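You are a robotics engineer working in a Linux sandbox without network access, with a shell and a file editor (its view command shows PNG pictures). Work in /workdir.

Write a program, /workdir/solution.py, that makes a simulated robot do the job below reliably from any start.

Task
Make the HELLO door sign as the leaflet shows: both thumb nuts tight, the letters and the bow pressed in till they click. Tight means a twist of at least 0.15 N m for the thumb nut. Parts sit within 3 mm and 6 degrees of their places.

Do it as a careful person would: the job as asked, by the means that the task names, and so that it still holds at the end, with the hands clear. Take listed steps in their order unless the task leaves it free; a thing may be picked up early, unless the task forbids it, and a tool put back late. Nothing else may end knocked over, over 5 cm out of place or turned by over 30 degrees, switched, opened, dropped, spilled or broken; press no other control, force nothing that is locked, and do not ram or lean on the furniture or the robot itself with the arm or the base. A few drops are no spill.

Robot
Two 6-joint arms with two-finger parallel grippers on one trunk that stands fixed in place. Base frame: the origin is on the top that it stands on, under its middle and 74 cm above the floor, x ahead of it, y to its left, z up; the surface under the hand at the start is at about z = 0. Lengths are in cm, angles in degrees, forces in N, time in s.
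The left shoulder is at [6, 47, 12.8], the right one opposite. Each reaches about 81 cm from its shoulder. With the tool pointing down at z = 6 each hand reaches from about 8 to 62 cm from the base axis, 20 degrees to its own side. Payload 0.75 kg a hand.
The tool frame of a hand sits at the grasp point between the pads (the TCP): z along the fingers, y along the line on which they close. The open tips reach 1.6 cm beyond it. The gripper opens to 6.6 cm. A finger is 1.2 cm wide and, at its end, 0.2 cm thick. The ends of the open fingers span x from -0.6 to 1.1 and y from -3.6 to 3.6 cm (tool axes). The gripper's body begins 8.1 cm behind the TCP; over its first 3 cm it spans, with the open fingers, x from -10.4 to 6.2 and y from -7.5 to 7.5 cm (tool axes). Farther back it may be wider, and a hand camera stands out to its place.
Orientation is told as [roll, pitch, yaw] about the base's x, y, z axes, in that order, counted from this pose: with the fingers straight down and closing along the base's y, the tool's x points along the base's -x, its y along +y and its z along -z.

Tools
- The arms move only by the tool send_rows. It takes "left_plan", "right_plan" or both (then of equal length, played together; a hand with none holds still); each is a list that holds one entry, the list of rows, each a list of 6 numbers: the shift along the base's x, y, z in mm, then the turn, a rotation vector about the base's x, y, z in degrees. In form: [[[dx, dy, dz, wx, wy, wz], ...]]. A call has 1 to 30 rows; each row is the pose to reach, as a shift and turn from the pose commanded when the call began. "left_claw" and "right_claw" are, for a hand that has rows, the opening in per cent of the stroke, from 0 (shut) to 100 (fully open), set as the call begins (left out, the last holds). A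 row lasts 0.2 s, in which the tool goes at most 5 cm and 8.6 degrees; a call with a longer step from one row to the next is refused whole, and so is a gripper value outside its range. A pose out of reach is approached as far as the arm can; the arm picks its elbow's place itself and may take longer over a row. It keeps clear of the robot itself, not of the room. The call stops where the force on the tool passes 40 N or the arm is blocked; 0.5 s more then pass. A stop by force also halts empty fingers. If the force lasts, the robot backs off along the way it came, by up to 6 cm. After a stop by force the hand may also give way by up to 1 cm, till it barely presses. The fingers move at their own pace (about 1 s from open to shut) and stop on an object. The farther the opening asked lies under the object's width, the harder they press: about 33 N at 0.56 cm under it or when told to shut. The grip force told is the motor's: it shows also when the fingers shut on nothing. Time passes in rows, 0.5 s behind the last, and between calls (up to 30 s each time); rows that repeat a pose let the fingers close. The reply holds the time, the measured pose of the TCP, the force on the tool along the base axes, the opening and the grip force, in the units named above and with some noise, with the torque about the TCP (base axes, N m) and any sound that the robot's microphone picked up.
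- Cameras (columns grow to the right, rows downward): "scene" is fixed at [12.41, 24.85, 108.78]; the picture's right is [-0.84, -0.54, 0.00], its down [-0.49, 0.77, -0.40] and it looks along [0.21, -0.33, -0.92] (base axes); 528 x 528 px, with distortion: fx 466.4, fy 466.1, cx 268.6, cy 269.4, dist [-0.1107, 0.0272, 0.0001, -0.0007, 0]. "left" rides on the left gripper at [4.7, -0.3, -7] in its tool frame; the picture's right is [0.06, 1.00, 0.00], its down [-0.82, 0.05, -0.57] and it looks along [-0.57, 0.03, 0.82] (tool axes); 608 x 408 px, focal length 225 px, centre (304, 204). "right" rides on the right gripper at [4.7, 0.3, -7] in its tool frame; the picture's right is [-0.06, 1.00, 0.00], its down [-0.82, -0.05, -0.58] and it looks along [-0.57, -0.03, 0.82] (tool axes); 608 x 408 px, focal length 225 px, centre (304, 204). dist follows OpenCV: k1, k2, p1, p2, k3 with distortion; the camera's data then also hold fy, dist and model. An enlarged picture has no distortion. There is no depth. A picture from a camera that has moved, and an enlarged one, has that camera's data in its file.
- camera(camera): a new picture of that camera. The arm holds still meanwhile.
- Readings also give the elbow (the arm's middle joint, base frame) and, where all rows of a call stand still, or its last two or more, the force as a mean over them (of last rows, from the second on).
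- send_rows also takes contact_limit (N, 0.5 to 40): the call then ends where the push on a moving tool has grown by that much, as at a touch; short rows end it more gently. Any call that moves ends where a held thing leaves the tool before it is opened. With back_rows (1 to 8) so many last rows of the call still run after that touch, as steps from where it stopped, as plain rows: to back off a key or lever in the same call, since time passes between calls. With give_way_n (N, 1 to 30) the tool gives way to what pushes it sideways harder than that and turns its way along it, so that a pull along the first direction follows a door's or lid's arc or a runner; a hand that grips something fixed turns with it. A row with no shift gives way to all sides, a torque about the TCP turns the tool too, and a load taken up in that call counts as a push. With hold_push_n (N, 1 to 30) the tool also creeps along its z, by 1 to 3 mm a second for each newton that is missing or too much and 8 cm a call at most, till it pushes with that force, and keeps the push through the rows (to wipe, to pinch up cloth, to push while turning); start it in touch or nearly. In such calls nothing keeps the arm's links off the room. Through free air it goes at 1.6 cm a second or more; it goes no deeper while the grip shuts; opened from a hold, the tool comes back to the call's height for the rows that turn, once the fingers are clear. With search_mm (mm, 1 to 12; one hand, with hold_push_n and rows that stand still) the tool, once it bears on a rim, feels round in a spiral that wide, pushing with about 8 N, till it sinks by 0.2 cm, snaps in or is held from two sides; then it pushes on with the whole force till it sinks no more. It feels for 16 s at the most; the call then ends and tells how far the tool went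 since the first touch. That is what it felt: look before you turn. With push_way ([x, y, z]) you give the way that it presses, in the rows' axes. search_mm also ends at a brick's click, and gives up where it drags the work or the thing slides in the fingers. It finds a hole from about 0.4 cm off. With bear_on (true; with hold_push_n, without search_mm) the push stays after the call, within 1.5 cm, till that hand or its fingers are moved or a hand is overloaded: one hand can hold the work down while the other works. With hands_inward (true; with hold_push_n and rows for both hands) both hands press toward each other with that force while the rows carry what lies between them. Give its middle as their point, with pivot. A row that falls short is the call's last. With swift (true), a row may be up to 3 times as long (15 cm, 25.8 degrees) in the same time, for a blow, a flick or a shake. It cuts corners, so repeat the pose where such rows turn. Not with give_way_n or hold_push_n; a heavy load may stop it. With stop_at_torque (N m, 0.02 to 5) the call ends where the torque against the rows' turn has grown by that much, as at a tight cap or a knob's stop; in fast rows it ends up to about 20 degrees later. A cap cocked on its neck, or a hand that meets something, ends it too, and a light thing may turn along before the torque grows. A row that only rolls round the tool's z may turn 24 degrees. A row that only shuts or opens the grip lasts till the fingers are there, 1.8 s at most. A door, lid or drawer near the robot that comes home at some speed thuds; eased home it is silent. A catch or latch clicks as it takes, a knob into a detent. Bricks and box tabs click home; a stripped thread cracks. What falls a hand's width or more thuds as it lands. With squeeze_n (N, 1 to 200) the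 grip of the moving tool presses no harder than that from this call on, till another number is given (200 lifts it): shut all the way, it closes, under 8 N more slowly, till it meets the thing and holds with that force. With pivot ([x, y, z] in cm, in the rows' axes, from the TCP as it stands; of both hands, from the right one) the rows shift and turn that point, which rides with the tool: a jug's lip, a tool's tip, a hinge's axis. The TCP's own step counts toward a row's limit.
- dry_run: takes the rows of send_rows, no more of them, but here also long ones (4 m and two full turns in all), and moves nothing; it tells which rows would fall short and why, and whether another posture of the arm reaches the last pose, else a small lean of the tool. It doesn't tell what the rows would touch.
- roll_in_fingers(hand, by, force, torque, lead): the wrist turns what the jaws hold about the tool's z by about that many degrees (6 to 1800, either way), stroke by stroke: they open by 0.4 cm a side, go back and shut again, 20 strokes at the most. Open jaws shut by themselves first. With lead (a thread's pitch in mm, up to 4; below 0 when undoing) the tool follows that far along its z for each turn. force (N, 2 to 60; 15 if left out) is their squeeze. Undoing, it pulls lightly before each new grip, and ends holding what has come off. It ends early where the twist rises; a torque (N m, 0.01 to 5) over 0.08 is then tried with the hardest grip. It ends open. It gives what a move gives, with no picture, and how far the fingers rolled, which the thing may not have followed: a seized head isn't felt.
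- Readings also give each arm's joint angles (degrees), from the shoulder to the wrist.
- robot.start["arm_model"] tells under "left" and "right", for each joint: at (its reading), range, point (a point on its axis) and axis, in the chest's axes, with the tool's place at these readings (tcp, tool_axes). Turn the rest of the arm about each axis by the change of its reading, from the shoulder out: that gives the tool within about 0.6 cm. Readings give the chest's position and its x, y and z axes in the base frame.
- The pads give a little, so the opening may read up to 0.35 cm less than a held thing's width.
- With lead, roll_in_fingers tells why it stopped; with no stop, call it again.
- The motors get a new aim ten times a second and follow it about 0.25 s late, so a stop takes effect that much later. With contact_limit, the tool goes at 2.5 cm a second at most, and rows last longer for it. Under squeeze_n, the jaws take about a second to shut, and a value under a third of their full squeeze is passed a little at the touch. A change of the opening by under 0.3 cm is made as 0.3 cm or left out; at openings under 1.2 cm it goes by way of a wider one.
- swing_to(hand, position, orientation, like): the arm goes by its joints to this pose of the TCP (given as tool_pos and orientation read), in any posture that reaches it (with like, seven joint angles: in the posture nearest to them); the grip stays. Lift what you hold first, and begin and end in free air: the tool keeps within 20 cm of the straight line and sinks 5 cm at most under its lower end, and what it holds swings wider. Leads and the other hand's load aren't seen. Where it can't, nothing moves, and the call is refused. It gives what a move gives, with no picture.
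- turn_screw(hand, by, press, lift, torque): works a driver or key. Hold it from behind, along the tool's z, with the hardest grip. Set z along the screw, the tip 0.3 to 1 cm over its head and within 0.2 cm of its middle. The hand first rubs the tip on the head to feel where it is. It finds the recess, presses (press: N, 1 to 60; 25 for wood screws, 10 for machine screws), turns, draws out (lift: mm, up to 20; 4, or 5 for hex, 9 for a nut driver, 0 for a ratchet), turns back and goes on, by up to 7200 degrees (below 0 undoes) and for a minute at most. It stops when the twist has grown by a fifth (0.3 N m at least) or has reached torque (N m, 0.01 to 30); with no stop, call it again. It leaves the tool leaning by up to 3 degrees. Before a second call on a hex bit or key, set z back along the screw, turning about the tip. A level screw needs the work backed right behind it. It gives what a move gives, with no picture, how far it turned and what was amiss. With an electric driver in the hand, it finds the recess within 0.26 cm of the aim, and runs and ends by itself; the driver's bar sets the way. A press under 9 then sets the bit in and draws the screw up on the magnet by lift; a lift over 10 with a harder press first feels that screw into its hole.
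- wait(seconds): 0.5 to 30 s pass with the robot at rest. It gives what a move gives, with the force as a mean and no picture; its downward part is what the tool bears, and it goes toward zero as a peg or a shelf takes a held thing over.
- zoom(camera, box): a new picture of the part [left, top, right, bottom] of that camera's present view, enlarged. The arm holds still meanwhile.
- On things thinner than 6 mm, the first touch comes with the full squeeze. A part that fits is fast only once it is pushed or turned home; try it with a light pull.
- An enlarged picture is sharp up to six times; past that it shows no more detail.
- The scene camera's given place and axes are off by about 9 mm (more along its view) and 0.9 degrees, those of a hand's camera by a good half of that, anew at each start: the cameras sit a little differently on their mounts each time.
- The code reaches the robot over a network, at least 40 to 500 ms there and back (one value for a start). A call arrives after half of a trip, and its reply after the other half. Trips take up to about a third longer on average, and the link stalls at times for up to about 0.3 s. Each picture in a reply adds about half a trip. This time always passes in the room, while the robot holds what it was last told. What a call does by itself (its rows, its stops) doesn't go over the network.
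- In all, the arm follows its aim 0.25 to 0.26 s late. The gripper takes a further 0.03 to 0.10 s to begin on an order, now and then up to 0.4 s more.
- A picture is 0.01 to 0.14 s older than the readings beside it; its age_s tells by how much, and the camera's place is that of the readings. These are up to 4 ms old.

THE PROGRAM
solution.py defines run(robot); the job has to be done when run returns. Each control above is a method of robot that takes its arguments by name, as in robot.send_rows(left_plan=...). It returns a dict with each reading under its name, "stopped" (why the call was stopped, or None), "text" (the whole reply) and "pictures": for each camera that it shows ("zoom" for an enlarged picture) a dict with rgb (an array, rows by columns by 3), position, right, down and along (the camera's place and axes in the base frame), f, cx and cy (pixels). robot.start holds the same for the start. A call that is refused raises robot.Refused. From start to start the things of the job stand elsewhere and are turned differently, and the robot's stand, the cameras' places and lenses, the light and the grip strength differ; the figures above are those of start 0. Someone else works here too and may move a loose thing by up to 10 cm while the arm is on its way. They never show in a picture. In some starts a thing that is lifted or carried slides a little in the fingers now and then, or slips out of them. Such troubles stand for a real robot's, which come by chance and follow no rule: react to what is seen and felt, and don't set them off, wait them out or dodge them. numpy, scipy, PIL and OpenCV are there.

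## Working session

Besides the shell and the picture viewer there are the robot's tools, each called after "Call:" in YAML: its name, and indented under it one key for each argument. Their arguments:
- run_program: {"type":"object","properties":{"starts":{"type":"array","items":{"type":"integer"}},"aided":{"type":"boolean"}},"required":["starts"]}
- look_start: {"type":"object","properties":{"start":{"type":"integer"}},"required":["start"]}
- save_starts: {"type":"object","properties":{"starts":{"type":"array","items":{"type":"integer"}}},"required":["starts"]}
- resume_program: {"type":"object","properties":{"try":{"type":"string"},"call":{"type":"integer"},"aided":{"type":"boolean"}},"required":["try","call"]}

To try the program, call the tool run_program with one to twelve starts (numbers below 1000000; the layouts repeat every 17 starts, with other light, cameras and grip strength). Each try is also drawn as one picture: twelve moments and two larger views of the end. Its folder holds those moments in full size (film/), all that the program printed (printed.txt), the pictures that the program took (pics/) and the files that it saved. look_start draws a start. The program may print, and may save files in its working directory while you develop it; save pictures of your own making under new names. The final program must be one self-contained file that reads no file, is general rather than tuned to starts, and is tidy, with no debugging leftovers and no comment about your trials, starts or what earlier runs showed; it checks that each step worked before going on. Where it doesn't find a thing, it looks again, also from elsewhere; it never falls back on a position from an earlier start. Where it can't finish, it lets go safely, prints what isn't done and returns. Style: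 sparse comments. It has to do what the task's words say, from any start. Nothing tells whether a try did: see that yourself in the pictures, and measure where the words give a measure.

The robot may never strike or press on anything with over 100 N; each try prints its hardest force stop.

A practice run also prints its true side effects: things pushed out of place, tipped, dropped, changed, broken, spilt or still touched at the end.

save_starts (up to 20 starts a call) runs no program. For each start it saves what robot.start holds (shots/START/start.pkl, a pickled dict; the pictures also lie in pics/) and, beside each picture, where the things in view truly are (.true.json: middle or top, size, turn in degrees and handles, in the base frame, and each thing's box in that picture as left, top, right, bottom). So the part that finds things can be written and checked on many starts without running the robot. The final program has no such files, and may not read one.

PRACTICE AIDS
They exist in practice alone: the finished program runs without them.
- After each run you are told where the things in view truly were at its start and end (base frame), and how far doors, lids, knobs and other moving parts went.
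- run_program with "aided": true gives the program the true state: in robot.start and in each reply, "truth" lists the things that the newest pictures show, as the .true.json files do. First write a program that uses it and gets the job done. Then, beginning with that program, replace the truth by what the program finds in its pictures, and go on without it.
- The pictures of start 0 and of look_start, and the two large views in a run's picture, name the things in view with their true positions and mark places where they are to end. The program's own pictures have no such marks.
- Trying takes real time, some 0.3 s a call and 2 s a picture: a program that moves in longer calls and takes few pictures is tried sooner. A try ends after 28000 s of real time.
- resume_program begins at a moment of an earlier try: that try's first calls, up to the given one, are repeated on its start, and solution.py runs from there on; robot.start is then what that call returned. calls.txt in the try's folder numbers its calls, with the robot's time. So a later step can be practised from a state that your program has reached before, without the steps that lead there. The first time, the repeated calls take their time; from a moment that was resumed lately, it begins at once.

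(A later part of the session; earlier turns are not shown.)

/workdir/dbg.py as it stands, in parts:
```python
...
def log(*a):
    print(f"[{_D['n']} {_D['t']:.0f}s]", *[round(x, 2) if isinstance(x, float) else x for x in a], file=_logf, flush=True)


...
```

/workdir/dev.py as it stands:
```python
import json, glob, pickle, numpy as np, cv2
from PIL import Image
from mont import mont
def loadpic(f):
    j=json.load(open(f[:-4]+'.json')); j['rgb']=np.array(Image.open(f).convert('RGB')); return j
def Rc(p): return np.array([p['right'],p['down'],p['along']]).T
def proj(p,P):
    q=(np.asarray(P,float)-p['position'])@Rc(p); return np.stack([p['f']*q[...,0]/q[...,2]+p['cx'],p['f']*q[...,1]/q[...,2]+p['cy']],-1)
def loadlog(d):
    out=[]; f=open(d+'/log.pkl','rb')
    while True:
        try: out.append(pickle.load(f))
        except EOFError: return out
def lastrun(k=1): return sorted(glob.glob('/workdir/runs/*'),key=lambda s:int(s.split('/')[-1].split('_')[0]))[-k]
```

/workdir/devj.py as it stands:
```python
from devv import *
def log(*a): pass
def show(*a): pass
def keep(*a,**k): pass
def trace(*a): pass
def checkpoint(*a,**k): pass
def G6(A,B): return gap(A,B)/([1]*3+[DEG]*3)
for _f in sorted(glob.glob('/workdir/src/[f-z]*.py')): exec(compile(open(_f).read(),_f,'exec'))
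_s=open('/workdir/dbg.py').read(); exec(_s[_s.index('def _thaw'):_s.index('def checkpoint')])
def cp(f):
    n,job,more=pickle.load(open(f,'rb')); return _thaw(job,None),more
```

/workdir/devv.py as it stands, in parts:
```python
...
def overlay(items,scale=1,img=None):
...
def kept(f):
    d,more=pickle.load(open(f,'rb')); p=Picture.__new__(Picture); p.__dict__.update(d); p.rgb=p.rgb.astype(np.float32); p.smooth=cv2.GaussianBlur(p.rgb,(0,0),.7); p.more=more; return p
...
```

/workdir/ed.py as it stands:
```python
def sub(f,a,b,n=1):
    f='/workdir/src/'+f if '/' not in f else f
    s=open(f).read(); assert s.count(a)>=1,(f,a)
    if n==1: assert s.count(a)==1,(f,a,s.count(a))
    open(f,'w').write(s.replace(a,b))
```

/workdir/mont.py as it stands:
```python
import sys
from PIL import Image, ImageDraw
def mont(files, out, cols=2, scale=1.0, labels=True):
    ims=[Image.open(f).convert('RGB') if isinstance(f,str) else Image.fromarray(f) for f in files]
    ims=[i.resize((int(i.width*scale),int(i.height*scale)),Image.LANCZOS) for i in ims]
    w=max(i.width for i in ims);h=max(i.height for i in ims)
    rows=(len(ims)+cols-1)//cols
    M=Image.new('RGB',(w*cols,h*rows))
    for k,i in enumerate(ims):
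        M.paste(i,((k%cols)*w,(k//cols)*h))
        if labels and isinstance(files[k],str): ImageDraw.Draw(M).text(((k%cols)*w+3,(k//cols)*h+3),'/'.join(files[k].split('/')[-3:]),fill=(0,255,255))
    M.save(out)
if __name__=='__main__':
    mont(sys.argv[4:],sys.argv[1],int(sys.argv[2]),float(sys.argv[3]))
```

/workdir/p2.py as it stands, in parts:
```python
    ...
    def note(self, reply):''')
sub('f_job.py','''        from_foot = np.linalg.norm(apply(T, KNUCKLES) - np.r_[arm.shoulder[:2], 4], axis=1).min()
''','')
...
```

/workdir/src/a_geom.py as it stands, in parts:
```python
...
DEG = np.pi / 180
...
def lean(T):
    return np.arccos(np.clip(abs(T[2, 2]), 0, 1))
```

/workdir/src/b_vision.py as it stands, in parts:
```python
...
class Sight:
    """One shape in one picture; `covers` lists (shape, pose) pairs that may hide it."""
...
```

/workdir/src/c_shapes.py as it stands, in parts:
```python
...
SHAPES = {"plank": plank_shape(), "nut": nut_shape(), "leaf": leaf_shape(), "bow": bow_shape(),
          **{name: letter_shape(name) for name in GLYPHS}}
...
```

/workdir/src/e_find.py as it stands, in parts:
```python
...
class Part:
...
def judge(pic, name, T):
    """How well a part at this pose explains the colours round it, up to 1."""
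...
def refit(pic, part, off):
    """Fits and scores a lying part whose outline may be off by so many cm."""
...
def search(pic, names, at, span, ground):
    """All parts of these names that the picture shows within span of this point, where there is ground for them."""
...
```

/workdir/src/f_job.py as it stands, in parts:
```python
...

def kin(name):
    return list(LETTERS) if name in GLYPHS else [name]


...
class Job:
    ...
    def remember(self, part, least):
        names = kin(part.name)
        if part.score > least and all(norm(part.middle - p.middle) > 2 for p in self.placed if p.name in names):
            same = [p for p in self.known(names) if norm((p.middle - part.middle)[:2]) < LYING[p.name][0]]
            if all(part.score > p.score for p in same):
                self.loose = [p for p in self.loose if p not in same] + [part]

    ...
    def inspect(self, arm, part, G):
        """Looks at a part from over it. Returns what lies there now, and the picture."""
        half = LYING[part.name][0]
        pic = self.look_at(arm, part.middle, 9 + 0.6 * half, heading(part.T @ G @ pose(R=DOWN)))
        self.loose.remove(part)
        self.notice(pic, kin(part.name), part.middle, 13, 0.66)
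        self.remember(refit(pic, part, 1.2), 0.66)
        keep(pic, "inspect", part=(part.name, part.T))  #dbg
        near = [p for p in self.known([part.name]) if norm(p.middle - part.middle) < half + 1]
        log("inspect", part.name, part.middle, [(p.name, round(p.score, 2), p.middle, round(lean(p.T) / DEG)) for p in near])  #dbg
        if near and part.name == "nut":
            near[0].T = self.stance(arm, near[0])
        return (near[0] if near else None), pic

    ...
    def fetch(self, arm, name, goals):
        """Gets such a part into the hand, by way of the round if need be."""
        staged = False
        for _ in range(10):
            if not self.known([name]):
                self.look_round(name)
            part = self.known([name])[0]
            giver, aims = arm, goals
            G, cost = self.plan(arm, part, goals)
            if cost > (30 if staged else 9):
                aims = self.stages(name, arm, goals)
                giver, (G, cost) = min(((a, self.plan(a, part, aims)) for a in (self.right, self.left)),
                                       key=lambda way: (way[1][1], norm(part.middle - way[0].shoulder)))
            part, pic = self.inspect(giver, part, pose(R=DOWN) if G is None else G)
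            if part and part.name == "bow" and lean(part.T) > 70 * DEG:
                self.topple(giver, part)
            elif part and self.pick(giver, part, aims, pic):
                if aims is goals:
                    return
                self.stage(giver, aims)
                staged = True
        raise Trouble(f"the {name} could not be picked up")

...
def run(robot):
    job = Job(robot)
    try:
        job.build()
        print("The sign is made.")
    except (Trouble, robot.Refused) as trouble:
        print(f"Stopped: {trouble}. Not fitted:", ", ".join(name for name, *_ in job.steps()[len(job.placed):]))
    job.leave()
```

```bash
cd /workdir && cut -c1-200 runs/034_start40/log.txt
```

```text
[564 1271s] inspect bow [34.1  -7.56  7.38] []
[570 1294s] known [('bow', 0.77, array([34.3, -6.7,  7.4]))]
[573 1308s] inspect bow [34.29 -6.74  7.4 ] []
[579 1332s] known [('bow', 0.78, array([34.3, -6.7,  7.4]))]
[582 1346s] inspect bow [34.33 -6.69  7.37] [('bow', 0.68, array([34.09, -7.32,  7.45]), 85)]
[588 1365s] inspect bow [34.09 -7.32  7.45] []
[594 1388s] known [('bow', 0.75, array([36.5, -7.9,  7.8]))]
[598 1405s] inspect bow [36.49 -7.92  7.76] [('bow', 0.9, array([ 36.9 , -10.3 ,   6.46]), 35)]
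[600 1412s] pre-grasp bow 9.0 0.89 [ 0.28 -0.07 -0.44 -0.58 -0.17 -0.16] 35.5 5.99 [  18.58   18.58 -176.81]
[603 1418s] at grasp [ 0.01  0.02  0.08 -0.07 -0.04 -0.1 ]
[604 1420s] gripped 1.25 [ 0.08  0.11 -0.16  0.12  0.18 -0.08]
[608 1430s] in hand bow 0.89 126 [-0.09 -0.03 -0.13  0.02  0.74 -0.7 ] [0.43 0.65 0.19]
[611 1436s] staged [-0.08 -0.19 -0.22  0.42 -0.25 -0.06]
[617 1450s] inspect bow [27.52 -7.34  4.51] [('bow', 0.92, array([27.43, -7.37,  4.52]), 24)]
[619 1456s] pre-grasp bow 1.8 0.89 [-0.18 -0.03 -0.03  0.32  0.89 -0.12] 24.0 4.47 [0. 0. 0.]
[624 1465s] at grasp [ 0.12 -0.    0.   -0.04  0.09 -0.01]
[625 1468s] gripped 1.22 [ 0.14  0.02 -0.01 -0.05  0.18  0.03]
[626 1470s] checkpoint held9
[629 1475s] round 0.89 233 [ 0.    0.   -0.    0.07  0.01  0.  ] [0.07 0.01 0.01 0.08 0.15 0.2 ]
[630 1475s] in hand bow 0.92 204 [ 0.03 -0.   -0.11 -0.3  -1.37  0.36] [0.27 0.23 0.09]
[630 1475s] mouth 0.98 81 [ 0.02  0.    0.02  0.01 -0.01 -0.  ] [0.01 0.01 0.03 0.11 0.11 0.11]
[630 1475s] sign 0.85 673 [0.05 0.   0.   0.06 0.05 0.1 ] [0.02 0.01 0.01 0.05 0.09 0.12]
[633 1480s] in hand bow 0.93 162 [-0.05 -0.03  0.05 -0.09  0.86 -0.33] [0.31 0.27 0.11]
[634 1480s] sign 0.78 569 [ 0.02 -0.04 -0.    0.06  0.1  -0.06] [0.02 0.01 0.01 0.07 0.09 0.12]
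[634 1480s] HOVER bow [-0.03 -0.04 -0.    0.    0.   -0.16]
[639 1491s] PECK bow 0.15 [45.81 -8.79] [-9.3 -9.7 -3.6]
[640 1493s] PECK bow 0.43 [45.78 -8.72] [-10.6  -9.8  -3.3]
[640 1493s] ENTERED bow 0 [ 0.   -0.05  1.15 -0.67 -0.62 -0.02]
[641 1495s] down [-0.07 -0.03  0.04 -0.45 -0.43 -0.01] [0.5 0.7 3.9]
[644 1499s] seated? bow 0.92 237 [-0.05  0.09  0.14  0.8  -0.21 -0.53]
[648 1508s]   <send_rows> heard: snap
[648 1508s] pressed 14 [-8.65 -7.93  8.09] [45.7  -9.04  7.55]
[649 1510s] SNAPPED True [ 0.07 -0.03 -0.41  0.5  -0.3   0.05]
[652 1513s] seated? bow 0.9 240 [-0.04  0.08  0.05  0.82 -0.04 -0.56]
```

View /workdir/runs/034_start40/film.png

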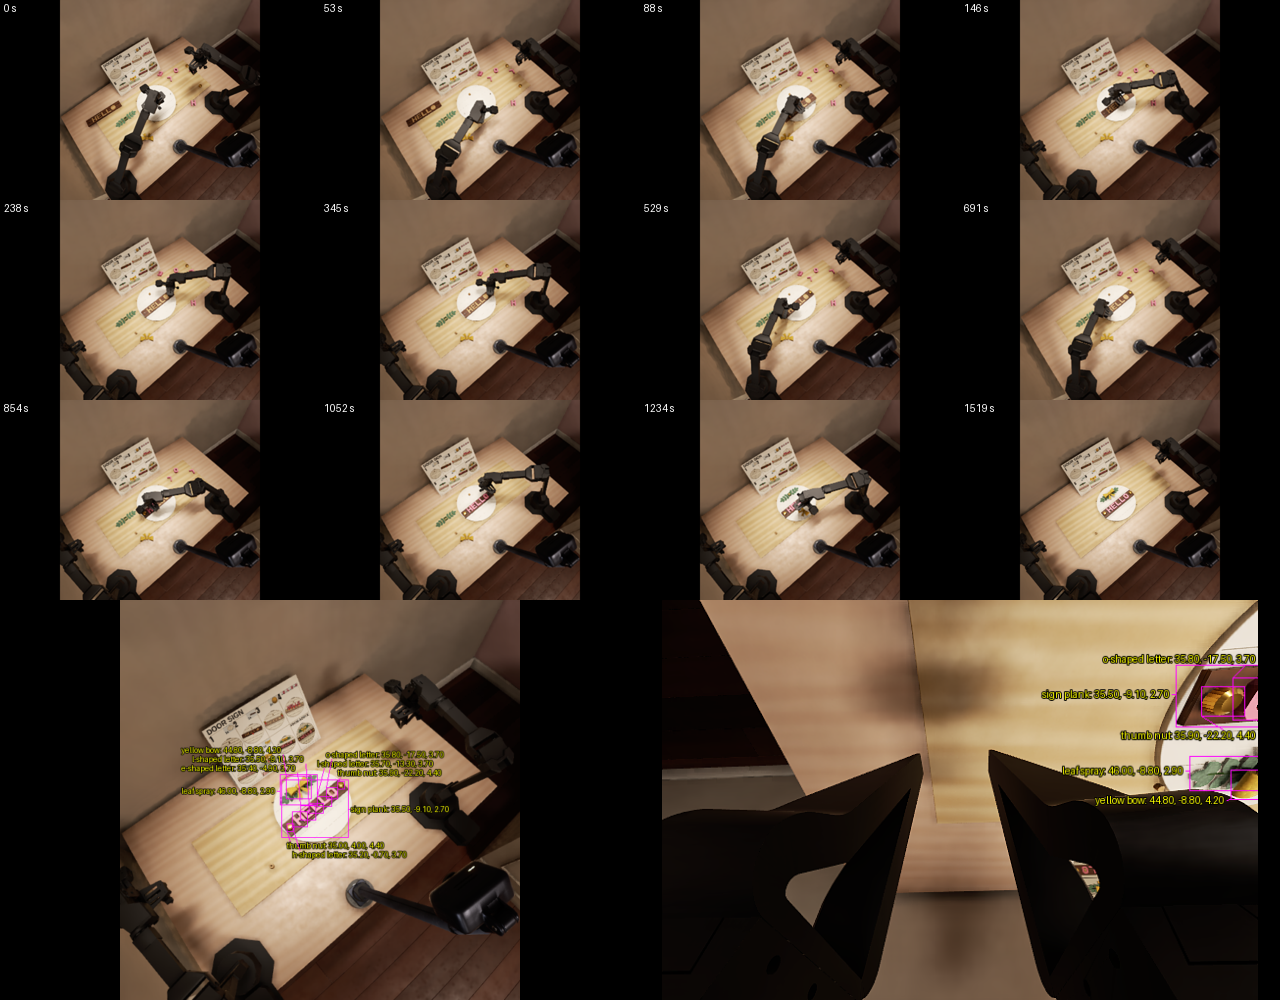

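```bash
cd /workdir && cat > g_edge4.py <<'EOF'
from devj import *
import devv; devv.show=show
j,_=cp('runs/030_start40/cp_held9.pkl')
ims=[]
for f in sorted(glob.glob('runs/034_start40/k*_inspect.pkl'))[:5]:
    p=kept(f); name,T=p.more['part']; part=Part(name,T)
    r=refit(p,part,1.2); ps=search(p,['bow'],part.middle,13,j.ground)
    print(f,'refit',round(r.score,2),round(judge(p,'bow',r.T),2),r.middle,round(lean(r.T)/DEG),[(round(q.score,2),round(judge(p,'bow',q.T),2),q.middle,round(lean(q.T)/DEG)) for q in ps])
    cv2.imwrite('v/d%d.png'%len(ims),overlay([(Sight(p,SHAPES['bow']),r.T)])[...,::-1]); ims.append('v/d%d.png'%len(ims))
os.system('python3 mont.py m.png 3 0.8 '+' '.join(ims))
EOF
python3 g_edge4.py
```

```text
runs/034_start40/k0564_002_inspect.pkl refit 0.55 0.49 [34.046 -7.396  7.435] 83 []
runs/034_start40/k0573_005_inspect.pkl refit 0.52 0.48 [34.014 -7.339  7.367] 83 []
runs/034_start40/k0582_008_inspect.pkl refit 0.67 0.61 [34.127 -7.326  7.366] 85 [(0.68, 0.61, array([34.088, -7.318,  7.448]), 85)]
runs/034_start40/k0588_009_inspect.pkl refit 0.22 0.2 [33.818 -7.607  7.733] 89 []
runs/034_start40/k0598_012_inspect.pkl refit 0.25 0.24 [36.438 -7.638  7.546] 83 [(0.9, 0.83, array([ 36.901, -10.301,   6.464]), 35)]
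```

View /workdir/m.png

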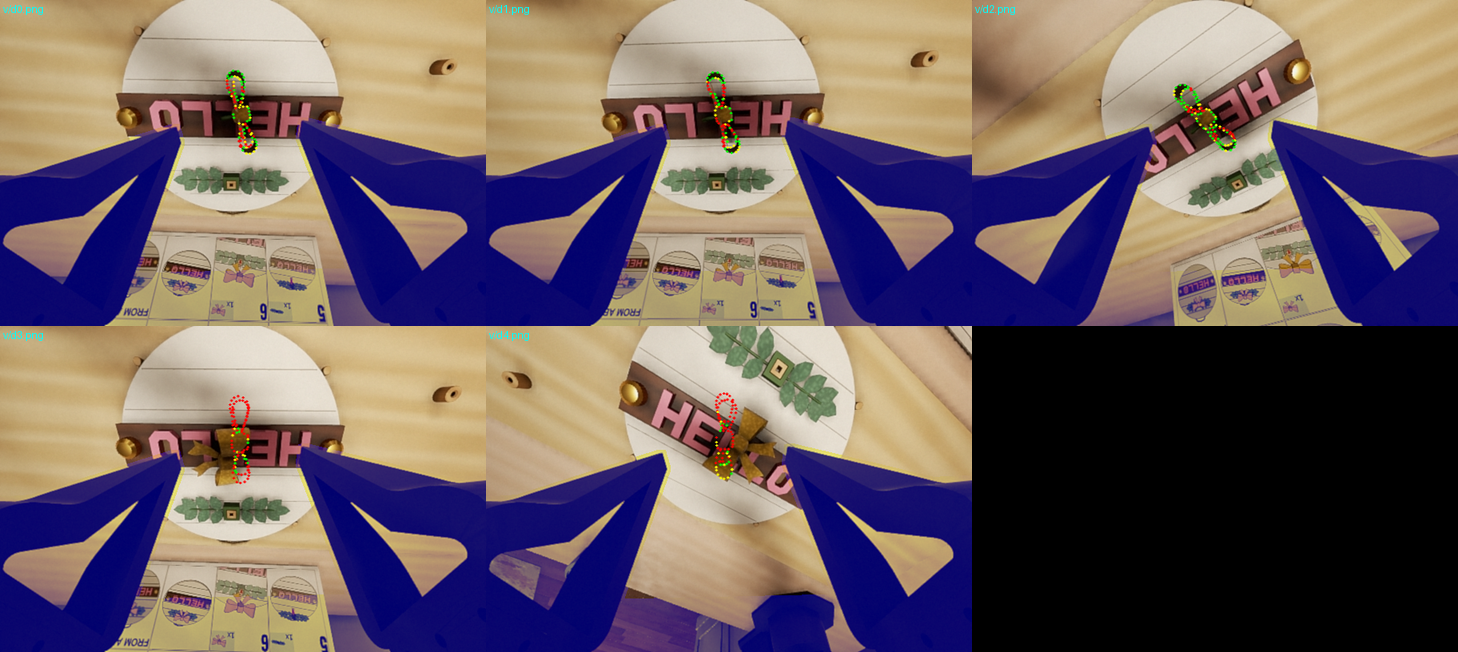

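```bash
cd /workdir && cat > /tmp/e.py <<'EOF'
from ed import sub
sub('f_job.py','self.remember(refit(pic, part, 1.2), 0.66)','self.remember(refit(pic, part, 1.2), 0.45 if on_edge(part) else 0.66)')
sub('f_job.py','''            if part and part.name == "bow" and lean(part.T) > 70 * DEG:''','''            if part and on_edge(part):''')
sub('f_job.py','''def kin(name):''','''def on_edge(part):
    return part.name == "bow" and lean(part.T) > 70 * DEG


def kin(name):''')
sub('f_job.py','''    except (Trouble, robot.Refused) as trouble:
''','''    except Exception as trouble:
        log(__import__("traceback").format_exc())  #dbg
''')
EOF
python3 /tmp/e.py; cp -r src src_v6; python3 build.py dev
```

```text
(no output)
```

Call:
run_program:
  starts: [50,51,52,53,54,55,56,57,58,59,60,61]

```text
start 50: the program ran to its end; ended at 1137 s after 578 calls; force stops 0; side effects: none; picture: runs/035_start50/film.png
truly, at the start (base frame, cm): sign plank middle [50.5, 20.5, 1.5], turned -90.0 degrees; leaf spray middle [39.5, 21.0, 1.7], turned -86.0 degrees; thumb nut middle [49.3, -54.3, 2.0], turned -165.0 degrees; thumb nut middle [39.2, -53.8, 2.0], turned 130.0 degrees; h-shaped letter middle [31.5, -48.4, 1.8], turned 59.0 degrees; e-shaped letter middle [35.7, -31.5, 1.8], turned 126.0 degrees; l-shaped letter middle [18.2, -37.9, 0.9], turned -173.0 degrees; l-shaped letter middle [49.6, -31.9, 1.8], turned 74.0 degrees; o-shaped letter middle [55.3, -49.8, 1.8], turned -150.0 degrees; yellow bow middle [23.0, 17.3, 2.7], turned 11.0 degrees; door round middle [38.4, -9.0, 2.5], turned -90.0 degrees; sign board middle [38.0, -9.0, 1.4], turned -90.0 degrees
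truly, at the end (base frame, cm): sign plank middle [35.9, -9.2, 2.7], turned -88.0 degrees; leaf spray middle [46.4, -8.7, 2.9], turned 93.0 degrees; thumb nut middle [36.5, -22.2, 4.4], turned 102.0 degrees; thumb nut middle [35.3, 3.9, 4.4], turned 173.0 degrees; h-shaped letter middle [35.6, -0.8, 3.7], turned -87.0 degrees; e-shaped letter middle [35.7, -5.0, 3.7], turned -87.0 degrees; l-shaped letter middle [36.1, -13.4, 3.7], turned -87.0 degrees; l-shaped letter middle [35.9, -9.2, 3.7], turned -88.0 degrees; o-shaped letter middle [36.3, -17.6, 3.7], turned 92.0 degrees; yellow bow middle [45.2, -8.7, 4.2], turned -88.0 degrees
The sign is made.

start 51: the program ran to its end; ended at 1372 s after 577 calls; force stops 0; side effects: none; picture: runs/035_start51/film.png
truly, at the start (base frame, cm): sign plank middle [50.5, 20.5, 1.5], turned -90.0 degrees; leaf spray middle [37.3, 24.5, 1.7], turned -52.0 degrees; thumb nut middle [40.2, -47.6, 2.0], turned 76.0 degrees; thumb nut middle [20.9, -35.0, 2.0], turned 80.0 degrees; h-shaped letter middle [55.4, -34.4, 1.8], turned 94.0 degrees; e-shaped letter middle [46.3, -49.0, 1.8], turned -136.0 degrees; l-shaped letter middle [59.0, -41.6, 0.9], turned -36.0 degrees; l-shaped letter middle [28.0, -45.6, 1.8], turned 47.0 degrees; o-shaped letter middle [50.2, -42.2, 1.8], turned 53.0 degrees; yellow bow middle [18.3, 12.4, 1.7], turned -173.0 degrees
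truly, at the end (base frame, cm): sign plank middle [35.5, -9.0, 2.7], turned -88.0 degrees; leaf spray middle [38.7, -7.8, 4.6], turned 92.0 degrees; thumb nut middle [35.9, -22.0, 4.4], turned -20.0 degrees; thumb nut middle [35.0, 4.2, 4.4], turned 42.0 degrees; h-shaped letter middle [35.2, -0.6, 3.7], turned 92.0 degrees; e-shaped letter middle [35.4, -4.8, 3.7], turned -88.0 degrees; l-shaped letter middle [35.7, -13.2, 3.7], turned -88.0 degrees; l-shaped letter middle [35.5, -9.0, 3.7], turned -88.0 degrees; o-shaped letter middle [35.8, -17.4, 3.7], turned -89.0 degrees; yellow bow middle [18.3, 12.4, 1.7], turned -173.0 degrees
Stopped: no leaf is to be seen. Not fitted: leaf, bow

start 52: the program ran to its end; ended at 1165 s after 610 calls; force stops 0; side effects: none; picture: runs/035_start52/film.png
truly, at the start (base frame, cm): sign plank middle [50.5, 20.5, 1.5], turned -90.0 degrees; leaf spray middle [39.5, 21.0, 1.7], turned -86.0 degrees; thumb nut middle [28.2, -49.5, 2.0], turned 70.0 degrees; thumb nut middle [53.3, -35.9, 2.0], turned 112.0 degrees; h-shaped letter middle [51.4, -30.5, 1.8], turned 100.0 degrees; e-shaped letter middle [52.8, -46.5, 1.8], turned 135.0 degrees; l-shaped letter middle [43.9, -34.1, 1.8], turned -113.0 degrees; l-shaped letter middle [25.6, -33.1, 1.8], turned 68.0 degrees; o-shaped letter middle [49.1, -55.6, 1.6], turned 78.0 degrees; yellow bow middle [31.8, 16.2, 2.2], turned 89.0 degrees
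truly, at the end (base frame, cm): sign plank middle [35.6, -9.4, 2.7], turned -89.0 degrees; leaf spray middle [46.1, -9.3, 2.9], turned -90.0 degrees; thumb nut middle [35.4, 3.7, 4.4], turned 41.0 degrees; thumb nut middle [35.6, -22.5, 4.4], turned 13.0 degrees; h-shaped letter middle [35.5, -1.0, 3.7], turned 90.0 degrees; e-shaped letter middle [35.5, -5.2, 3.7], turned -90.0 degrees; l-shaped letter middle [35.6, -13.6, 3.7], turned -89.0 degrees; l-shaped letter middle [35.6, -9.4, 3.7], turned -89.0 degrees; o-shaped letter middle [35.6, -17.8, 3.7], turned -90.0 degrees; yellow bow middle [44.8, -9.3, 4.2], turned -89.0 degrees
The sign is made.

start 53: the program ran to its end; ended at 1124 s after 613 calls; force stops 0; side effects: none; picture: runs/035_start53/film.png
truly, at the start (base frame, cm): sign plank middle [50.5, 20.5, 1.5], turned -90.0 degrees; leaf spray middle [39.5, 21.0, 1.7], turned -86.0 degrees; thumb nut middle [36.0, -34.4, 2.0], turned -151.0 degrees; thumb nut middle [32.8, -42.9, 2.0], turned 10.0 degrees; h-shaped letter middle [28.2, -49.3, 1.8], turned -95.0 degrees; e-shaped letter middle [37.3, -27.8, 1.8], turned 96.0 degrees; l-shaped letter middle [50.7, -51.9, 1.8], turned -113.0 degrees; l-shaped letter middle [18.1, -42.1, 0.9], turned -168.0 degrees; o-shaped letter middle [42.0, -41.6, 1.8], turned 52.0 degrees; yellow bow middle [24.7, 22.6, 2.2], turned 178.0 degrees; door round middle [38.4, -9.0, 2.5], turned -90.0 degrees; sign board middle [38.0, -9.0, 1.4], turned -90.0 degrees; door sign leaflet middle [67.5, -17.5, 13.3], turned -88.0 degrees
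truly, at the end (base frame, cm): sign plank middle [35.3, -9.3, 2.7], turned -89.0 degrees; leaf spray middle [45.8, -9.0, 2.9], turned -89.0 degrees; thumb nut middle [35.5, -22.4, 4.4], turned 107.0 degrees; thumb nut middle [35.0, 3.8, 4.4], turned 41.0 degrees; h-shaped letter middle [35.1, -0.9, 3.7], turned -89.0 degrees; e-shaped letter middle [35.2, -5.1, 3.7], turned -89.0 degrees; l-shaped letter middle [35.3, -9.3, 3.7], turned -89.0 degrees; l-shaped letter middle [35.4, -13.5, 3.7], turned -88.0 degrees; o-shaped letter middle [35.5, -17.7, 3.7], turned -89.0 degrees; yellow bow middle [44.6, -9.1, 4.2], turned -89.0 degrees
The sign is made.

start 54: the program ran to its end; ended at 1227 s after 565 calls; force stops 0; side effects: none; picture: runs/035_start54/film.png
truly, at the start (base frame, cm): sign plank middle [50.5, 20.5, 1.5], turned -90.0 degrees; leaf spray middle [37.9, 25.5, 1.7], turned 80.0 degrees; thumb nut middle [26.0, -44.8, 2.0], turned -132.0 degrees; thumb nut middle [46.6, -54.3, 2.0], turned -168.0 degrees; h-shaped letter middle [56.2, -35.4, 1.6], turned -76.0 degrees; e-shaped letter middle [34.6, -34.1, 1.8], turned -116.0 degrees; l-shaped letter middle [36.2, -54.0, 1.8], turned -28.0 degrees; l-shaped letter middle [45.4, -44.1, 1.8], turned 90.0 degrees; o-shaped letter middle [25.8, -28.8, 1.8], turned 104.0 degrees; yellow bow middle [23.1, 13.0, 2.2], turned -28.0 degrees; door round middle [38.4, -9.0, 2.5], turned -90.0 degrees; sign board middle [38.0, -9.0, 1.4], turned -90.0 degrees
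truly, at the end (base frame, cm): sign plank middle [35.6, -9.5, 2.7], turned -88.0 degrees; leaf spray middle [46.2, -9.1, 2.9], turned -88.0 degrees; thumb nut middle [36.0, -22.6, 4.4], turned 136.0 degrees; thumb nut middle [35.3, 3.6, 4.4], turned 159.0 degrees; h-shaped letter middle [35.4, -1.1, 3.7], turned -88.0 degrees; e-shaped letter middle [35.5, -5.3, 3.7], turned -88.0 degrees; l-shaped letter middle [35.8, -13.7, 3.7], turned -88.0 degrees; l-shaped letter middle [35.6, -9.5, 3.7], turned -88.0 degrees; o-shaped letter middle [35.9, -17.9, 3.7], turned -89.0 degrees; yellow bow middle [44.9, -9.2, 4.2], turned -88.0 degrees
The sign is made.

start 55: the program ran to its end; ended at 1116 s after 575 calls; force stops 0; side effects: none; picture: runs/035_start55/film.png
truly, at the start (base frame, cm): sign plank middle [49.3, 21.6, 1.5], turned 93.0 degrees; leaf spray middle [36.0, 12.9, 1.7], turned -51.0 degrees; thumb nut middle [52.4, -35.5, 2.0], turned 153.0 degrees; thumb nut middle [35.2, -35.5, 2.0], turned -178.0 degrees; h-shaped letter middle [35.9, -55.6, 1.8], turned -42.0 degrees; e-shaped letter middle [23.4, -36.3, 1.8], turned 179.0 degrees; l-shaped letter middle [40.6, -38.9, 1.8], turned -154.0 degrees; l-shaped letter middle [53.8, -55.3, 1.8], turned 169.0 degrees; o-shaped letter middle [27.9, -55.4, 1.8], turned 6.0 degrees; yellow bow middle [19.8, 11.9, 2.5], turned 178.0 degrees; door round middle [38.4, -14.0, 2.5], turned -90.0 degrees; sign board middle [38.0, -14.0, 1.4], turned -90.0 degrees
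truly, at the end (base frame, cm): sign plank middle [35.7, -14.3, 2.7], turned -88.0 degrees; leaf spray middle [46.1, -14.1, 2.9], turned -88.0 degrees; thumb nut middle [35.2, -1.3, 4.4], turned 26.0 degrees; thumb nut middle [36.0, -27.5, 4.4], turned 84.0 degrees; h-shaped letter middle [35.4, -5.9, 3.7], turned 92.0 degrees; e-shaped letter middle [35.6, -10.1, 3.7], turned -88.0 degrees; l-shaped letter middle [35.7, -14.3, 3.7], turned -89.0 degrees; l-shaped letter middle [35.8, -18.5, 3.7], turned -89.0 degrees; o-shaped letter middle [35.9, -22.7, 3.7], turned 92.0 degrees; yellow bow middle [44.9, -14.1, 4.2], turned -89.0 degrees; door round middle [38.5, -14.3, 2.5], turned -88.0 degrees; sign board middle [38.1, -14.0, 1.4], turned -90.0 degrees
The sign is made.

start 56: the program ran to its end; ended at 1674 s after 837 calls; force stops 25, the hardest at 52 N; side effects: none; picture: runs/035_start56/film.png
truly, at the start (base frame, cm): sign plank middle [50.5, 20.5, 1.5], turned -90.0 degrees; leaf spray middle [39.4, 25.6, 1.7], turned -86.0 degrees; thumb nut middle [56.8, -39.4, 1.1], turned -167.0 degrees; thumb nut middle [48.4, -46.0, 2.0], turned -66.0 degrees; h-shaped letter middle [51.0, -35.8, 1.8], turned 49.0 degrees; e-shaped letter middle [37.0, -42.6, 1.8], turned -153.0 degrees; l-shaped letter middle [25.7, -48.6, 1.8], turned -58.0 degrees; l-shaped letter middle [20.3, -30.2, 1.8], turned 94.0 degrees; o-shaped letter middle [22.2, -38.6, 1.8], turned -20.0 degrees; yellow bow middle [24.7, 14.9, 2.6], turned 73.0 degrees; door round middle [38.4, -9.0, 2.5], turned -90.0 degrees; sign board middle [38.0, -9.0, 1.4], turned -90.0 degrees; door sign leaflet middle [68.4, -15.0, 13.3], turned -88.0 degrees
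truly, at the end (base frame, cm): sign plank middle [35.1, -9.0, 2.7], turned -90.0 degrees; leaf spray middle [45.6, -9.0, 2.9], turned -90.0 degrees; thumb nut middle [35.0, 4.1, 4.4], turned -140.0 degrees; thumb nut middle [35.1, -22.1, 4.4], turned -151.0 degrees; h-shaped letter middle [35.1, -0.6, 3.7], turned 90.0 degrees; e-shaped letter middle [35.1, -4.8, 3.7], turned -89.0 degrees; l-shaped letter middle [35.1, -9.0, 3.7], turned -90.0 degrees; l-shaped letter middle [35.2, -13.2, 3.7], turned -90.0 degrees; o-shaped letter middle [35.2, -17.4, 3.7], turned 90.0 degrees; yellow bow middle [43.5, -8.7, 5.4], turned 86.0 degrees
Stopped: the bow won't go into its place. Not fitted: bow

start 57: the program ran to its end; ended at 1334 s after 614 calls; force stops 0; side effects: none; picture: runs/035_start57/film.png
truly, at the start (base frame, cm): sign plank middle [56.5, 28.3, 1.3], turned -94.0 degrees; leaf spray middle [41.9, 17.4, 1.7], turned 91.0 degrees; thumb nut middle [25.6, -46.7, 2.0], turned -98.0 degrees; thumb nut middle [47.6, -52.4, 2.0], turned -175.0 degrees; h-shaped letter middle [18.2, -31.3, 1.3], turned -125.0 degrees; e-shaped letter middle [56.3, -28.6, 1.6], turned 30.0 degrees; l-shaped letter middle [47.0, -31.1, 1.8], turned 56.0 degrees; l-shaped letter middle [40.1, -51.2, 1.8], turned 72.0 degrees; o-shaped letter middle [50.1, -41.4, 1.8], turned 58.0 degrees; yellow bow middle [20.5, 13.6, 1.6], turned 52.0 degrees; door round middle [38.4, -9.0, 2.5], turned -90.0 degrees; sign board middle [38.0, -9.0, 1.4], turned -90.0 degrees
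truly, at the end (base frame, cm): sign plank middle [35.1, -8.9, 2.7], turned -90.0 degrees; leaf spray middle [45.6, -9.0, 2.9], turned -90.0 degrees; thumb nut middle [35.1, -22.0, 4.4], turned 156.0 degrees; thumb nut middle [35.2, 4.2, 4.4], turned -140.0 degrees; h-shaped letter middle [35.2, -0.5, 3.7], turned -90.0 degrees; e-shaped letter middle [35.1, -4.7, 3.7], turned -91.0 degrees; l-shaped letter middle [35.1, -8.9, 3.7], turned -91.0 degrees; l-shaped letter middle [35.1, -13.1, 3.7], turned -90.0 degrees; o-shaped letter middle [35.0, -17.3, 3.7], turned -90.0 degrees; yellow bow middle [44.4, -9.0, 4.2], turned -91.0 degrees
The sign is made.

start 58: the program ran to its end; ended at 1108 s after 571 calls; force stops 0; side effects: none; picture: runs/035_start58/film.png
truly, at the start (base frame, cm): sign plank middle [50.5, 28.2, 1.5], turned -91.0 degrees; leaf spray middle [36.5, 18.0, 1.7], turned 77.0 degrees; thumb nut middle [40.7, -40.1, 2.0], turned 176.0 degrees; thumb nut middle [19.2, -33.4, 1.1], turned -118.0 degrees; h-shaped letter middle [30.2, -46.2, 1.8], turned 97.0 degrees; e-shaped letter middle [37.5, -32.5, 1.8], turned -98.0 degrees; l-shaped letter middle [30.8, -30.3, 1.8], turned -48.0 degrees; l-shaped letter middle [54.1, -46.6, 1.8], turned 121.0 degrees; o-shaped letter middle [35.6, -39.3, 1.8], turned 85.0 degrees; yellow bow middle [19.9, 17.0, 1.6], turned 59.0 degrees; door round middle [38.4, -9.0, 2.5], turned -90.0 degrees; sign board middle [38.0, -9.0, 1.4], turned -90.0 degrees
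truly, at the end (base frame, cm): sign plank middle [35.5, -9.0, 2.7], turned -91.0 degrees; leaf spray middle [46.0, -9.2, 2.9], turned -91.0 degrees; thumb nut middle [35.2, -22.2, 4.4], turned 80.0 degrees; thumb nut middle [35.8, 4.0, 4.4], turned -92.0 degrees; h-shaped letter middle [35.7, -0.6, 3.7], turned 89.0 degrees; e-shaped letter middle [35.6, -4.8, 3.7], turned -91.0 degrees; l-shaped letter middle [35.5, -9.0, 3.7], turned -91.0 degrees; l-shaped letter middle [35.5, -13.2, 3.7], turned -91.0 degrees; o-shaped letter middle [35.4, -17.4, 3.7], turned -92.0 degrees; yellow bow middle [44.8, -9.3, 4.2], turned -91.0 degrees
The sign is made.

start 59: the program ran to its end; ended at 1313 s after 617 calls; force stops 0; side effects: none; picture: runs/035_start59/film.png
truly, at the start (base frame, cm): sign plank middle [55.2, 29.2, 1.5], turned 75.0 degrees; leaf spray middle [38.6, 21.1, 1.7], turned -86.0 degrees; thumb nut middle [41.3, -53.4, 2.0], turned 92.0 degrees; thumb nut middle [31.6, -41.6, 2.0], turned 149.0 degrees; h-shaped letter middle [53.4, -48.1, 1.8], turned -12.0 degrees; e-shaped letter middle [34.8, -49.9, 1.8], turned -64.0 degrees; l-shaped letter middle [21.0, -29.2, 1.8], turned -166.0 degrees; l-shaped letter middle [49.9, -38.5, 1.8], turned -179.0 degrees; o-shaped letter middle [23.4, -41.6, 1.8], turned 150.0 degrees; yellow bow middle [19.4, 17.3, 2.5], turned -12.0 degrees
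truly, at the end (base frame, cm): sign plank middle [35.9, -8.8, 2.7], turned -89.0 degrees; leaf spray middle [46.3, -8.6, 2.9], turned 91.0 degrees; thumb nut middle [36.1, -22.0, 4.4], turned -15.0 degrees; thumb nut middle [35.6, 4.2, 4.4], turned 169.0 degrees; h-shaped letter middle [35.8, -0.4, 3.7], turned -89.0 degrees; e-shaped letter middle [35.8, -4.6, 3.7], turned -89.0 degrees; l-shaped letter middle [36.0, -13.0, 3.7], turned -89.0 degrees; l-shaped letter middle [35.9, -8.8, 3.7], turned -89.0 degrees; o-shaped letter middle [36.1, -17.2, 3.7], turned -89.0 degrees; yellow bow middle [45.1, -8.7, 4.2], turned -89.0 degrees
The sign is made.

start 60: the program ran to its end; ended at 1479 s after 618 calls; force stops 0; side effects: none; picture: runs/035_start60/film.png
truly, at the start (base frame, cm): sign plank middle [51.2, 26.6, 1.5], turned 75.0 degrees; leaf spray middle [39.5, 21.0, 1.7], turned -86.0 degrees; thumb nut middle [43.4, -34.4, 2.0], turned 19.0 degrees; thumb nut middle [36.2, -30.3, 2.0], turned -33.0 degrees; h-shaped letter middle [40.9, -40.0, 1.8], turned 18.0 degrees; e-shaped letter middle [20.4, -35.1, 1.8], turned -149.0 degrees; l-shaped letter middle [29.9, -31.9, 1.8], turned 31.0 degrees; l-shaped letter middle [41.9, -27.9, 1.8], turned -98.0 degrees; o-shaped letter middle [37.6, -47.8, 1.8], turned 165.0 degrees; yellow bow middle [23.2, 21.8, 2.2], turned 78.0 degrees; door round middle [38.4, -9.0, 2.5], turned -90.0 degrees; sign board middle [38.0, -9.0, 1.4], turned -90.0 degrees
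truly, at the end (base frame, cm): sign plank middle [35.5, -8.6, 2.7], turned -89.0 degrees; leaf spray middle [46.1, -8.4, 2.9], turned 91.0 degrees; thumb nut middle [35.8, -21.7, 4.4], turned -77.0 degrees; thumb nut middle [35.3, 4.5, 4.4], turned -81.0 degrees; h-shaped letter middle [35.4, -0.2, 3.7], turned -90.0 degrees; e-shaped letter middle [35.4, -4.4, 3.7], turned -89.0 degrees; l-shaped letter middle [35.5, -8.6, 3.7], turned -89.0 degrees; l-shaped letter middle [35.6, -12.8, 3.7], turned -89.0 degrees; o-shaped letter middle [35.7, -17.0, 3.7], turned 91.0 degrees; yellow bow middle [44.8, -8.5, 4.2], turned -89.0 degrees
The sign is made.

start 61: the program ran to its end; ended at 1122 s after 593 calls; force stops 0; side effects: none; picture: runs/035_start61/film.png
truly, at the start (base frame, cm): sign plank middle [50.5, 20.5, 1.5], turned -90.0 degrees; leaf spray middle [39.5, 21.0, 1.7], turned -86.0 degrees; thumb nut middle [43.9, -29.4, 2.0], turned -34.0 degrees; thumb nut middle [36.3, -47.9, 2.0], turned -142.0 degrees; h-shaped letter middle [22.4, -29.1, 1.8], turned -23.0 degrees; e-shaped letter middle [42.1, -51.2, 1.8], turned -19.0 degrees; l-shaped letter middle [19.2, -37.3, 1.4], turned 105.0 degrees; l-shaped letter middle [26.3, -45.8, 1.8], turned 122.0 degrees; o-shaped letter middle [57.2, -34.1, 1.4], turned -72.0 degrees; yellow bow middle [26.0, 13.3, 2.6], turned 104.0 degrees; door round middle [38.4, -9.0, 2.5], turned -90.0 degrees; sign board middle [38.0, -9.0, 1.4], turned -90.0 degrees; door sign leaflet middle [69.0, -4.9, 13.3], turned -89.0 degrees
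truly, at the end (base frame, cm): sign plank middle [35.4, -8.7, 2.7], turned -89.0 degrees; leaf spray middle [45.8, -8.6, 2.9], turned 91.0 degrees; thumb nut middle [35.1, 4.3, 4.4], turned 11.0 degrees; thumb nut middle [35.5, -21.9, 4.4], turned 127.0 degrees; h-shaped letter middle [35.2, -0.3, 3.7], turned -89.0 degrees; e-shaped letter middle [35.3, -4.5, 3.7], turned -90.0 degrees; l-shaped letter middle [35.4, -12.9, 3.7], turned -89.0 degrees; l-shaped letter middle [35.4, -8.7, 3.7], turned -90.0 degrees; o-shaped letter middle [35.5, -17.1, 3.7], turned 91.0 degrees; yellow bow middle [44.6, -8.6, 4.2], turned -89.0 degrees
The sign is made.
```

```bash
cd /workdir && awk '/checkpoint step8/{f=1} f' runs/035_start51/log.txt | cut -c1-200 | head -40; echo; awk '/checkpoint step9/{f=1} f' runs/035_start56/log.txt | cut -c1-200 | head -70
```

```text
[499 1153s] checkpoint step8
[503 1163s] inspect leaf [35.67 26.1   2.47] [('leaf', 0.85, array([35.53, 26.1 ,  2.1 ]), 1)]
[505 1166s] pre-grasp leaf 2.4 0.79 [ 0.07  0.03 -0.23  0.38  0.79  0.07] 0.7 1.87 [  0.   0. 180.]
[507 1170s] at grasp [-0.05  0.01  0.06  0.1   0.09  0.02]
[508 1173s] gripped 2.5 [-0.07  0.01  0.01  0.09  0.19  0.01]
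[513 1186s] in hand leaf 0.89 363 [-0.01 -0.01 -0.08 -0.06 -0.2   0.05] [0.46 0.18 0.09]
[516 1192s] staged [-0.01 -0.02 -0.12  0.1  -0.03 -0.03]
[522 1209s] inspect leaf [26.9  -2.14  3.02] [('leaf', 0.87, array([26.92, -1.8 ,  3.24]), 0)]
[524 1212s] pre-grasp leaf 0.4 0.81 [ 0.02  0.04 -0.21  0.33 -0.88 -0.1 ] 0.7 3.03 [0. 0. 0.]
[529 1222s] at grasp [ 0.1   0.08 -0.07 -0.21  0.23 -0.4 ]
[530 1225s] gripped 2.5 [ 0.04  0.04 -0.1  -0.02  0.12  0.  ]
[531 1227s] checkpoint held8
[533 1232s]   <send_rows> stopped in row 7 (right hand): the held thing left the tool; the commanded pose is now the measured one
[533 1232s] stopped right stopped in row 7 (right hand): the held thing left the tool; the commanded pose is now the measured one []
[533 1232s] SLIP leaf
[537 1238s] round 0.76 355 [ 0.08  0.01  0.02  0.08 -0.07  0.01] [0.03 0.02 0.02 0.12 0.14 0.11]
[538 1238s] seated? leaf 0.11 644 [ 0.34 -0.01  0.31 -0.09 -2.52  0.17]
[576 1363s] Traceback (most recent call last):
  File "solution.py", line 1895, in run
    job.build()
    ~~~~~~~~~^^
  File "solution.py", line 1878, in build
    self.install(name, seat, finish)
    ~~~~~~~~~~~~^^^^^^^^^^^^^^^^^^^^
  File "solution.py", line 1828, in install
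    self.fetch(arm, name, goals)
    ~~~~~~~~~~^^^^^^^^^^^^^^^^^^
  File "solution.py", line 1563, in fetch
    self.look_round(name)
    ~~~~~~~~~~~~~~~^^^^^^
  File "solution.py", line 1448, in look_round
    raise Trouble(f"no {name} is to be seen")
<run_path>.Trouble: no leaf is to be seen


[566 1164s] checkpoint step9
[569 1172s] inspect bow [23.96 16.36  3.53] [('bow', 0.9, array([23.83, 16.15,  3.9 ]), 23)]
[571 1176s] pre-grasp bow 2.6 0.79 [ 0.12  0.44 -0.01  1.88 -1.12 -0.15] 24.2 3.87 [0. 0. 0.]
[574 1182s] at grasp [-0.1   0.02 -0.15  0.04 -0.17 -0.  ]
[575 1184s] gripped 1.17 [-0.07  0.05 -0.16 -0.07 -0.07  0.01]
[576 1186s] checkpoint held9
[578 1193s]   <send_rows> stopped in row 16 (right hand): the held thing left the tool; the commanded pose is now the measured one
[578 1193s] stopped right stopped in row 16 (right hand): the held thing left the tool; the commanded pose is now the measured one []
[578 1193s] SLIP bow
[585 1213s] inspect bow [29.01 11.58  3.31] [('bow', 0.87, array([29.09, 12.54,  2.42]), 5)]
[588 1222s] pre-grasp bow 2.7 0.7 [ 0.08 -0.16 -0.15 -4.6  -0.99  0.85] 9.5 2.35 [0. 0. 0.]
[591 1227s] at grasp [ 0.    0.11 -0.06 -0.22  0.28 -0.05]
[592 1229s] gripped 1.25 [ 0.02  0.07 -0.37 -0.54  0.55 -0.21]
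[596 1236s] in hand bow 0.74 125 [ 0.33 -0.13  0.18 -2.58 -9.18  0.3 ] [0.91 1.52 0.3 ]
[599 1243s] staged [ 0.04  0.    0.17 -0.08  0.29 -0.05]
[607 1263s] inspect bow [26.45 -5.51  4.12] [('bow', 0.87, array([26.48, -6.54,  4.25]), 4)]
[609 1268s] pre-grasp bow 0.6 0.76 [ 0.15 -0.18 -0.16 -6.03 -3.24  0.66] 10.1 4.19 [0. 0. 0.]
[611 1272s] at grasp [ 0.02 -0.03  0.05 -0.01 -0.01  0.06]
[612 1274s] gripped 1.22 [-0.   -0.04  0.03 -0.01 -0.01  0.06]
[613 1276s] checkpoint held9
[617 1291s] round 0.94 218 [ 0.07 -0.01 -0.02 -0.05 -0.08 -0.28] [0.07 0.01 0.01 0.08 0.15 0.16]
[618 1291s] in hand bow 0.62 204 [ 0.09 -0.18  0.06 -4.06 -4.65  1.07] [0.43 0.85 0.12]
[618 1291s] mouth 0.99 77 [-0.1   0.01  0.01  0.   -0.01  0.  ] [0.01 0.01 0.03 0.11 0.11 0.11]
[618 1291s] sign 0.88 618 [-0.03  0.   -0.01 -0.06 -0.1   0.07] [0.02 0.01 0.01 0.05 0.08 0.11]
[622 1297s] in hand bow 0.71 150 [-0.01 -0.03  0.09 -0.79  0.77 -0.3 ] [0.55 0.83 0.18]
[623 1297s] sign 0.75 500 [-0.17 -0.04  0.02 -0.05 -0.04  0.18] [0.02 0.01 0.01 0.09 0.08 0.12]
[623 1297s] HOVER bow [-0.13 -0.04  0.03  0.    0.    0.11]
[630 1310s] PECK bow 0.21 [44.52 -7.03] [-0.1 -0.4 -0.3]
[631 1312s] PECK bow 0.68 [44.42 -7.13] [-1.1 -1.6 -1.4]
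[631 1312s] ENTERED bow 0 [ 0.12 -0.12  0.9  -0.33 -0.53  0.1 ]
[634 1317s] down [-0.31  0.12  0.83  1.55  1.39  0.34] [-0.1 -0.1  7.2]
[637 1320s] seated? bow 0.74 250 [-0.15  0.15  0.06 -0.84 -0.49 -1.23]
[641 1329s] pressed 14 [ 7.1   6.82 18.31] [44.76 -7.21  7.52]
[643 1332s] pressed 22 [ 4.67  4.13 26.89] [44.73 -7.23  7.55]
[645 1336s]   <send_rows> stopped in row 7 (right hand): the force on the tool passed its limit at 41 N (the readings are from after the stop); the commanded pose is now the measured one
[645 1336s] stopped right stopped in row 7 (right hand): the force on the tool passed its limit at 41 N (the readings are from after the stop); the commanded pose is now the measured one []
[645 1336s] pressed 30 [ 2.88  3.62 37.02] [44.71 -7.33  7.57]
[646 1338s]   <send_rows> stopped in row 7 (right hand): the force on the tool passed its limit at 40 N (the readings are from after the stop); the commanded pose is now the measured one
[646 1338s] stopped right stopped in row 7 (right hand): the force on the tool passed its limit at 40 N (the readings are from after the stop); the commanded pose is now the measured one []
[646 1338s] pressed 36 [ 6.65  5.49 34.88] [44.69 -7.35  7.56]
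[647 1340s]   <send_rows> stopped in row 6 (right hand): the force on the tool passed its limit at 40 N (the readings are from after the stop); the commanded pose is now the measured one
[647 1340s] stopped right stopped in row 6 (right hand): the force on the tool passed its limit at 40 N (the readings are from after the stop); the commanded pose is now the measured one []
[647 1340s] pressed 44 [-5.1 -5.5 -1.3] [44.69 -7.36  7.57]
[647 1340s] SNAPPED False [-0.18 -0.04  0.14 -0.26 -0.39  0.21]
[650 1343s] seated? bow 0.74 259 [-0.08 -0.28  0.24 -7.1  -1.6  -1.55]
[655 1353s] pressed 14 [-4.92 -4.67 13.68] [44.82 -7.    7.59]
[657 1356s] pressed 22 [ 0.2   0.57 22.87] [44.86 -6.87  7.52]
[659 1360s] pressed 30 [-4.   -2.63 30.71] [44.87 -6.74  7.52]
[661 1364s]   <send_rows> stopped in row 7 (right hand): the force on the tool passed its limit at 40 N (the readings are from after the stop); the commanded pose is now the measured one
[661 1364s] stopped right stopped in row 7 (right hand): the force on the tool passed its limit at 40 N (the readings are from after the stop); the commanded pose is now the measured one []
[661 1364s] pressed 36 [-1.89 -0.71 36.2 ] [44.94 -6.73  7.54]
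[662 1365s]   <send_rows> stopped in row 6 (right hand): the force on the tool passed its limit at 44 N (the readings are from after the stop); the commanded pose is now the measured one
[662 1365s] stopped right stopped in row 6 (right hand): the force on the tool passed its limit at 44 N (the readings are from after the stop); the commanded pose is now the measured one []
[662 1365s] pressed 44 [-9.4 -9.7 -2.5] [44.91 -6.78  7.58]
[662 1365s] SNAPPED False [ 0.42  0.19  0.28  0.84 -0.57 -0.42]
[665 1369s] seated? bow 0.68 239 [-0.2  -0.19  0.25 -7.37 -1.25 -2.16]
[670 1378s] pressed 14 [-1.85 -1.47 11.19] [44.65 -7.18  7.55]
[672 1382s] pressed 22 [-2.7  -2.16 21.52] [44.59 -7.2   7.57]
[674 1386s] pressed 30 [ 2.71  3.32 32.93] [44.49 -7.27  7.56]
[676 1389s]   <send_rows> stopped in row 6 (right hand): the force on the tool passed its limit at 40 N (the readings are from after the stop); the commanded pose is now the measured one
[676 1389s] stopped right stopped in row 6 (right hand): the force on the tool passed its limit at 40 N (the readings are from after the stop); the commanded pose is now the measured one []
[676 1389s] pressed 36 [-7.1 -5.4 -0.9] [44.5  -7.32  7.56]
[677 1390s]   <send_rows> stopped in row 5 (right hand): the force on the tool passed its limit at 44 N (the readings are from after the stop); the commanded pose is now the measured one
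[677 1390s] stopped right stopped in row 5 (right hand): the force on the tool passed its limit at 44 N (the readings are from after the stop); the commanded pose is now the measured one []
[677 1390s] pressed 44 [-9.1 -9.6 -3.4] [44.51 -7.37  7.58]
[677 1390s] SNAPPED False [-0.27 -0.32  0.28  0.24 -0.47  0.02]
[679 1394s] SLIP bow
[682 1397s] round 0.85 293 [-0.05 -0.05  0.03 -0.05 -0.12  0.11] [0.04 0.01 0.02 0.09 0.14 0.1 ]
[683 1397s] seated? bow 0.81 277 [-0.09 -0.25  0.44 -5.46 -4.72 -1.29]
[684 1397s] seated? bow 0.81 278 [-0.1  -0.26  0.41 -5.83 -4.65 -1.27]
```

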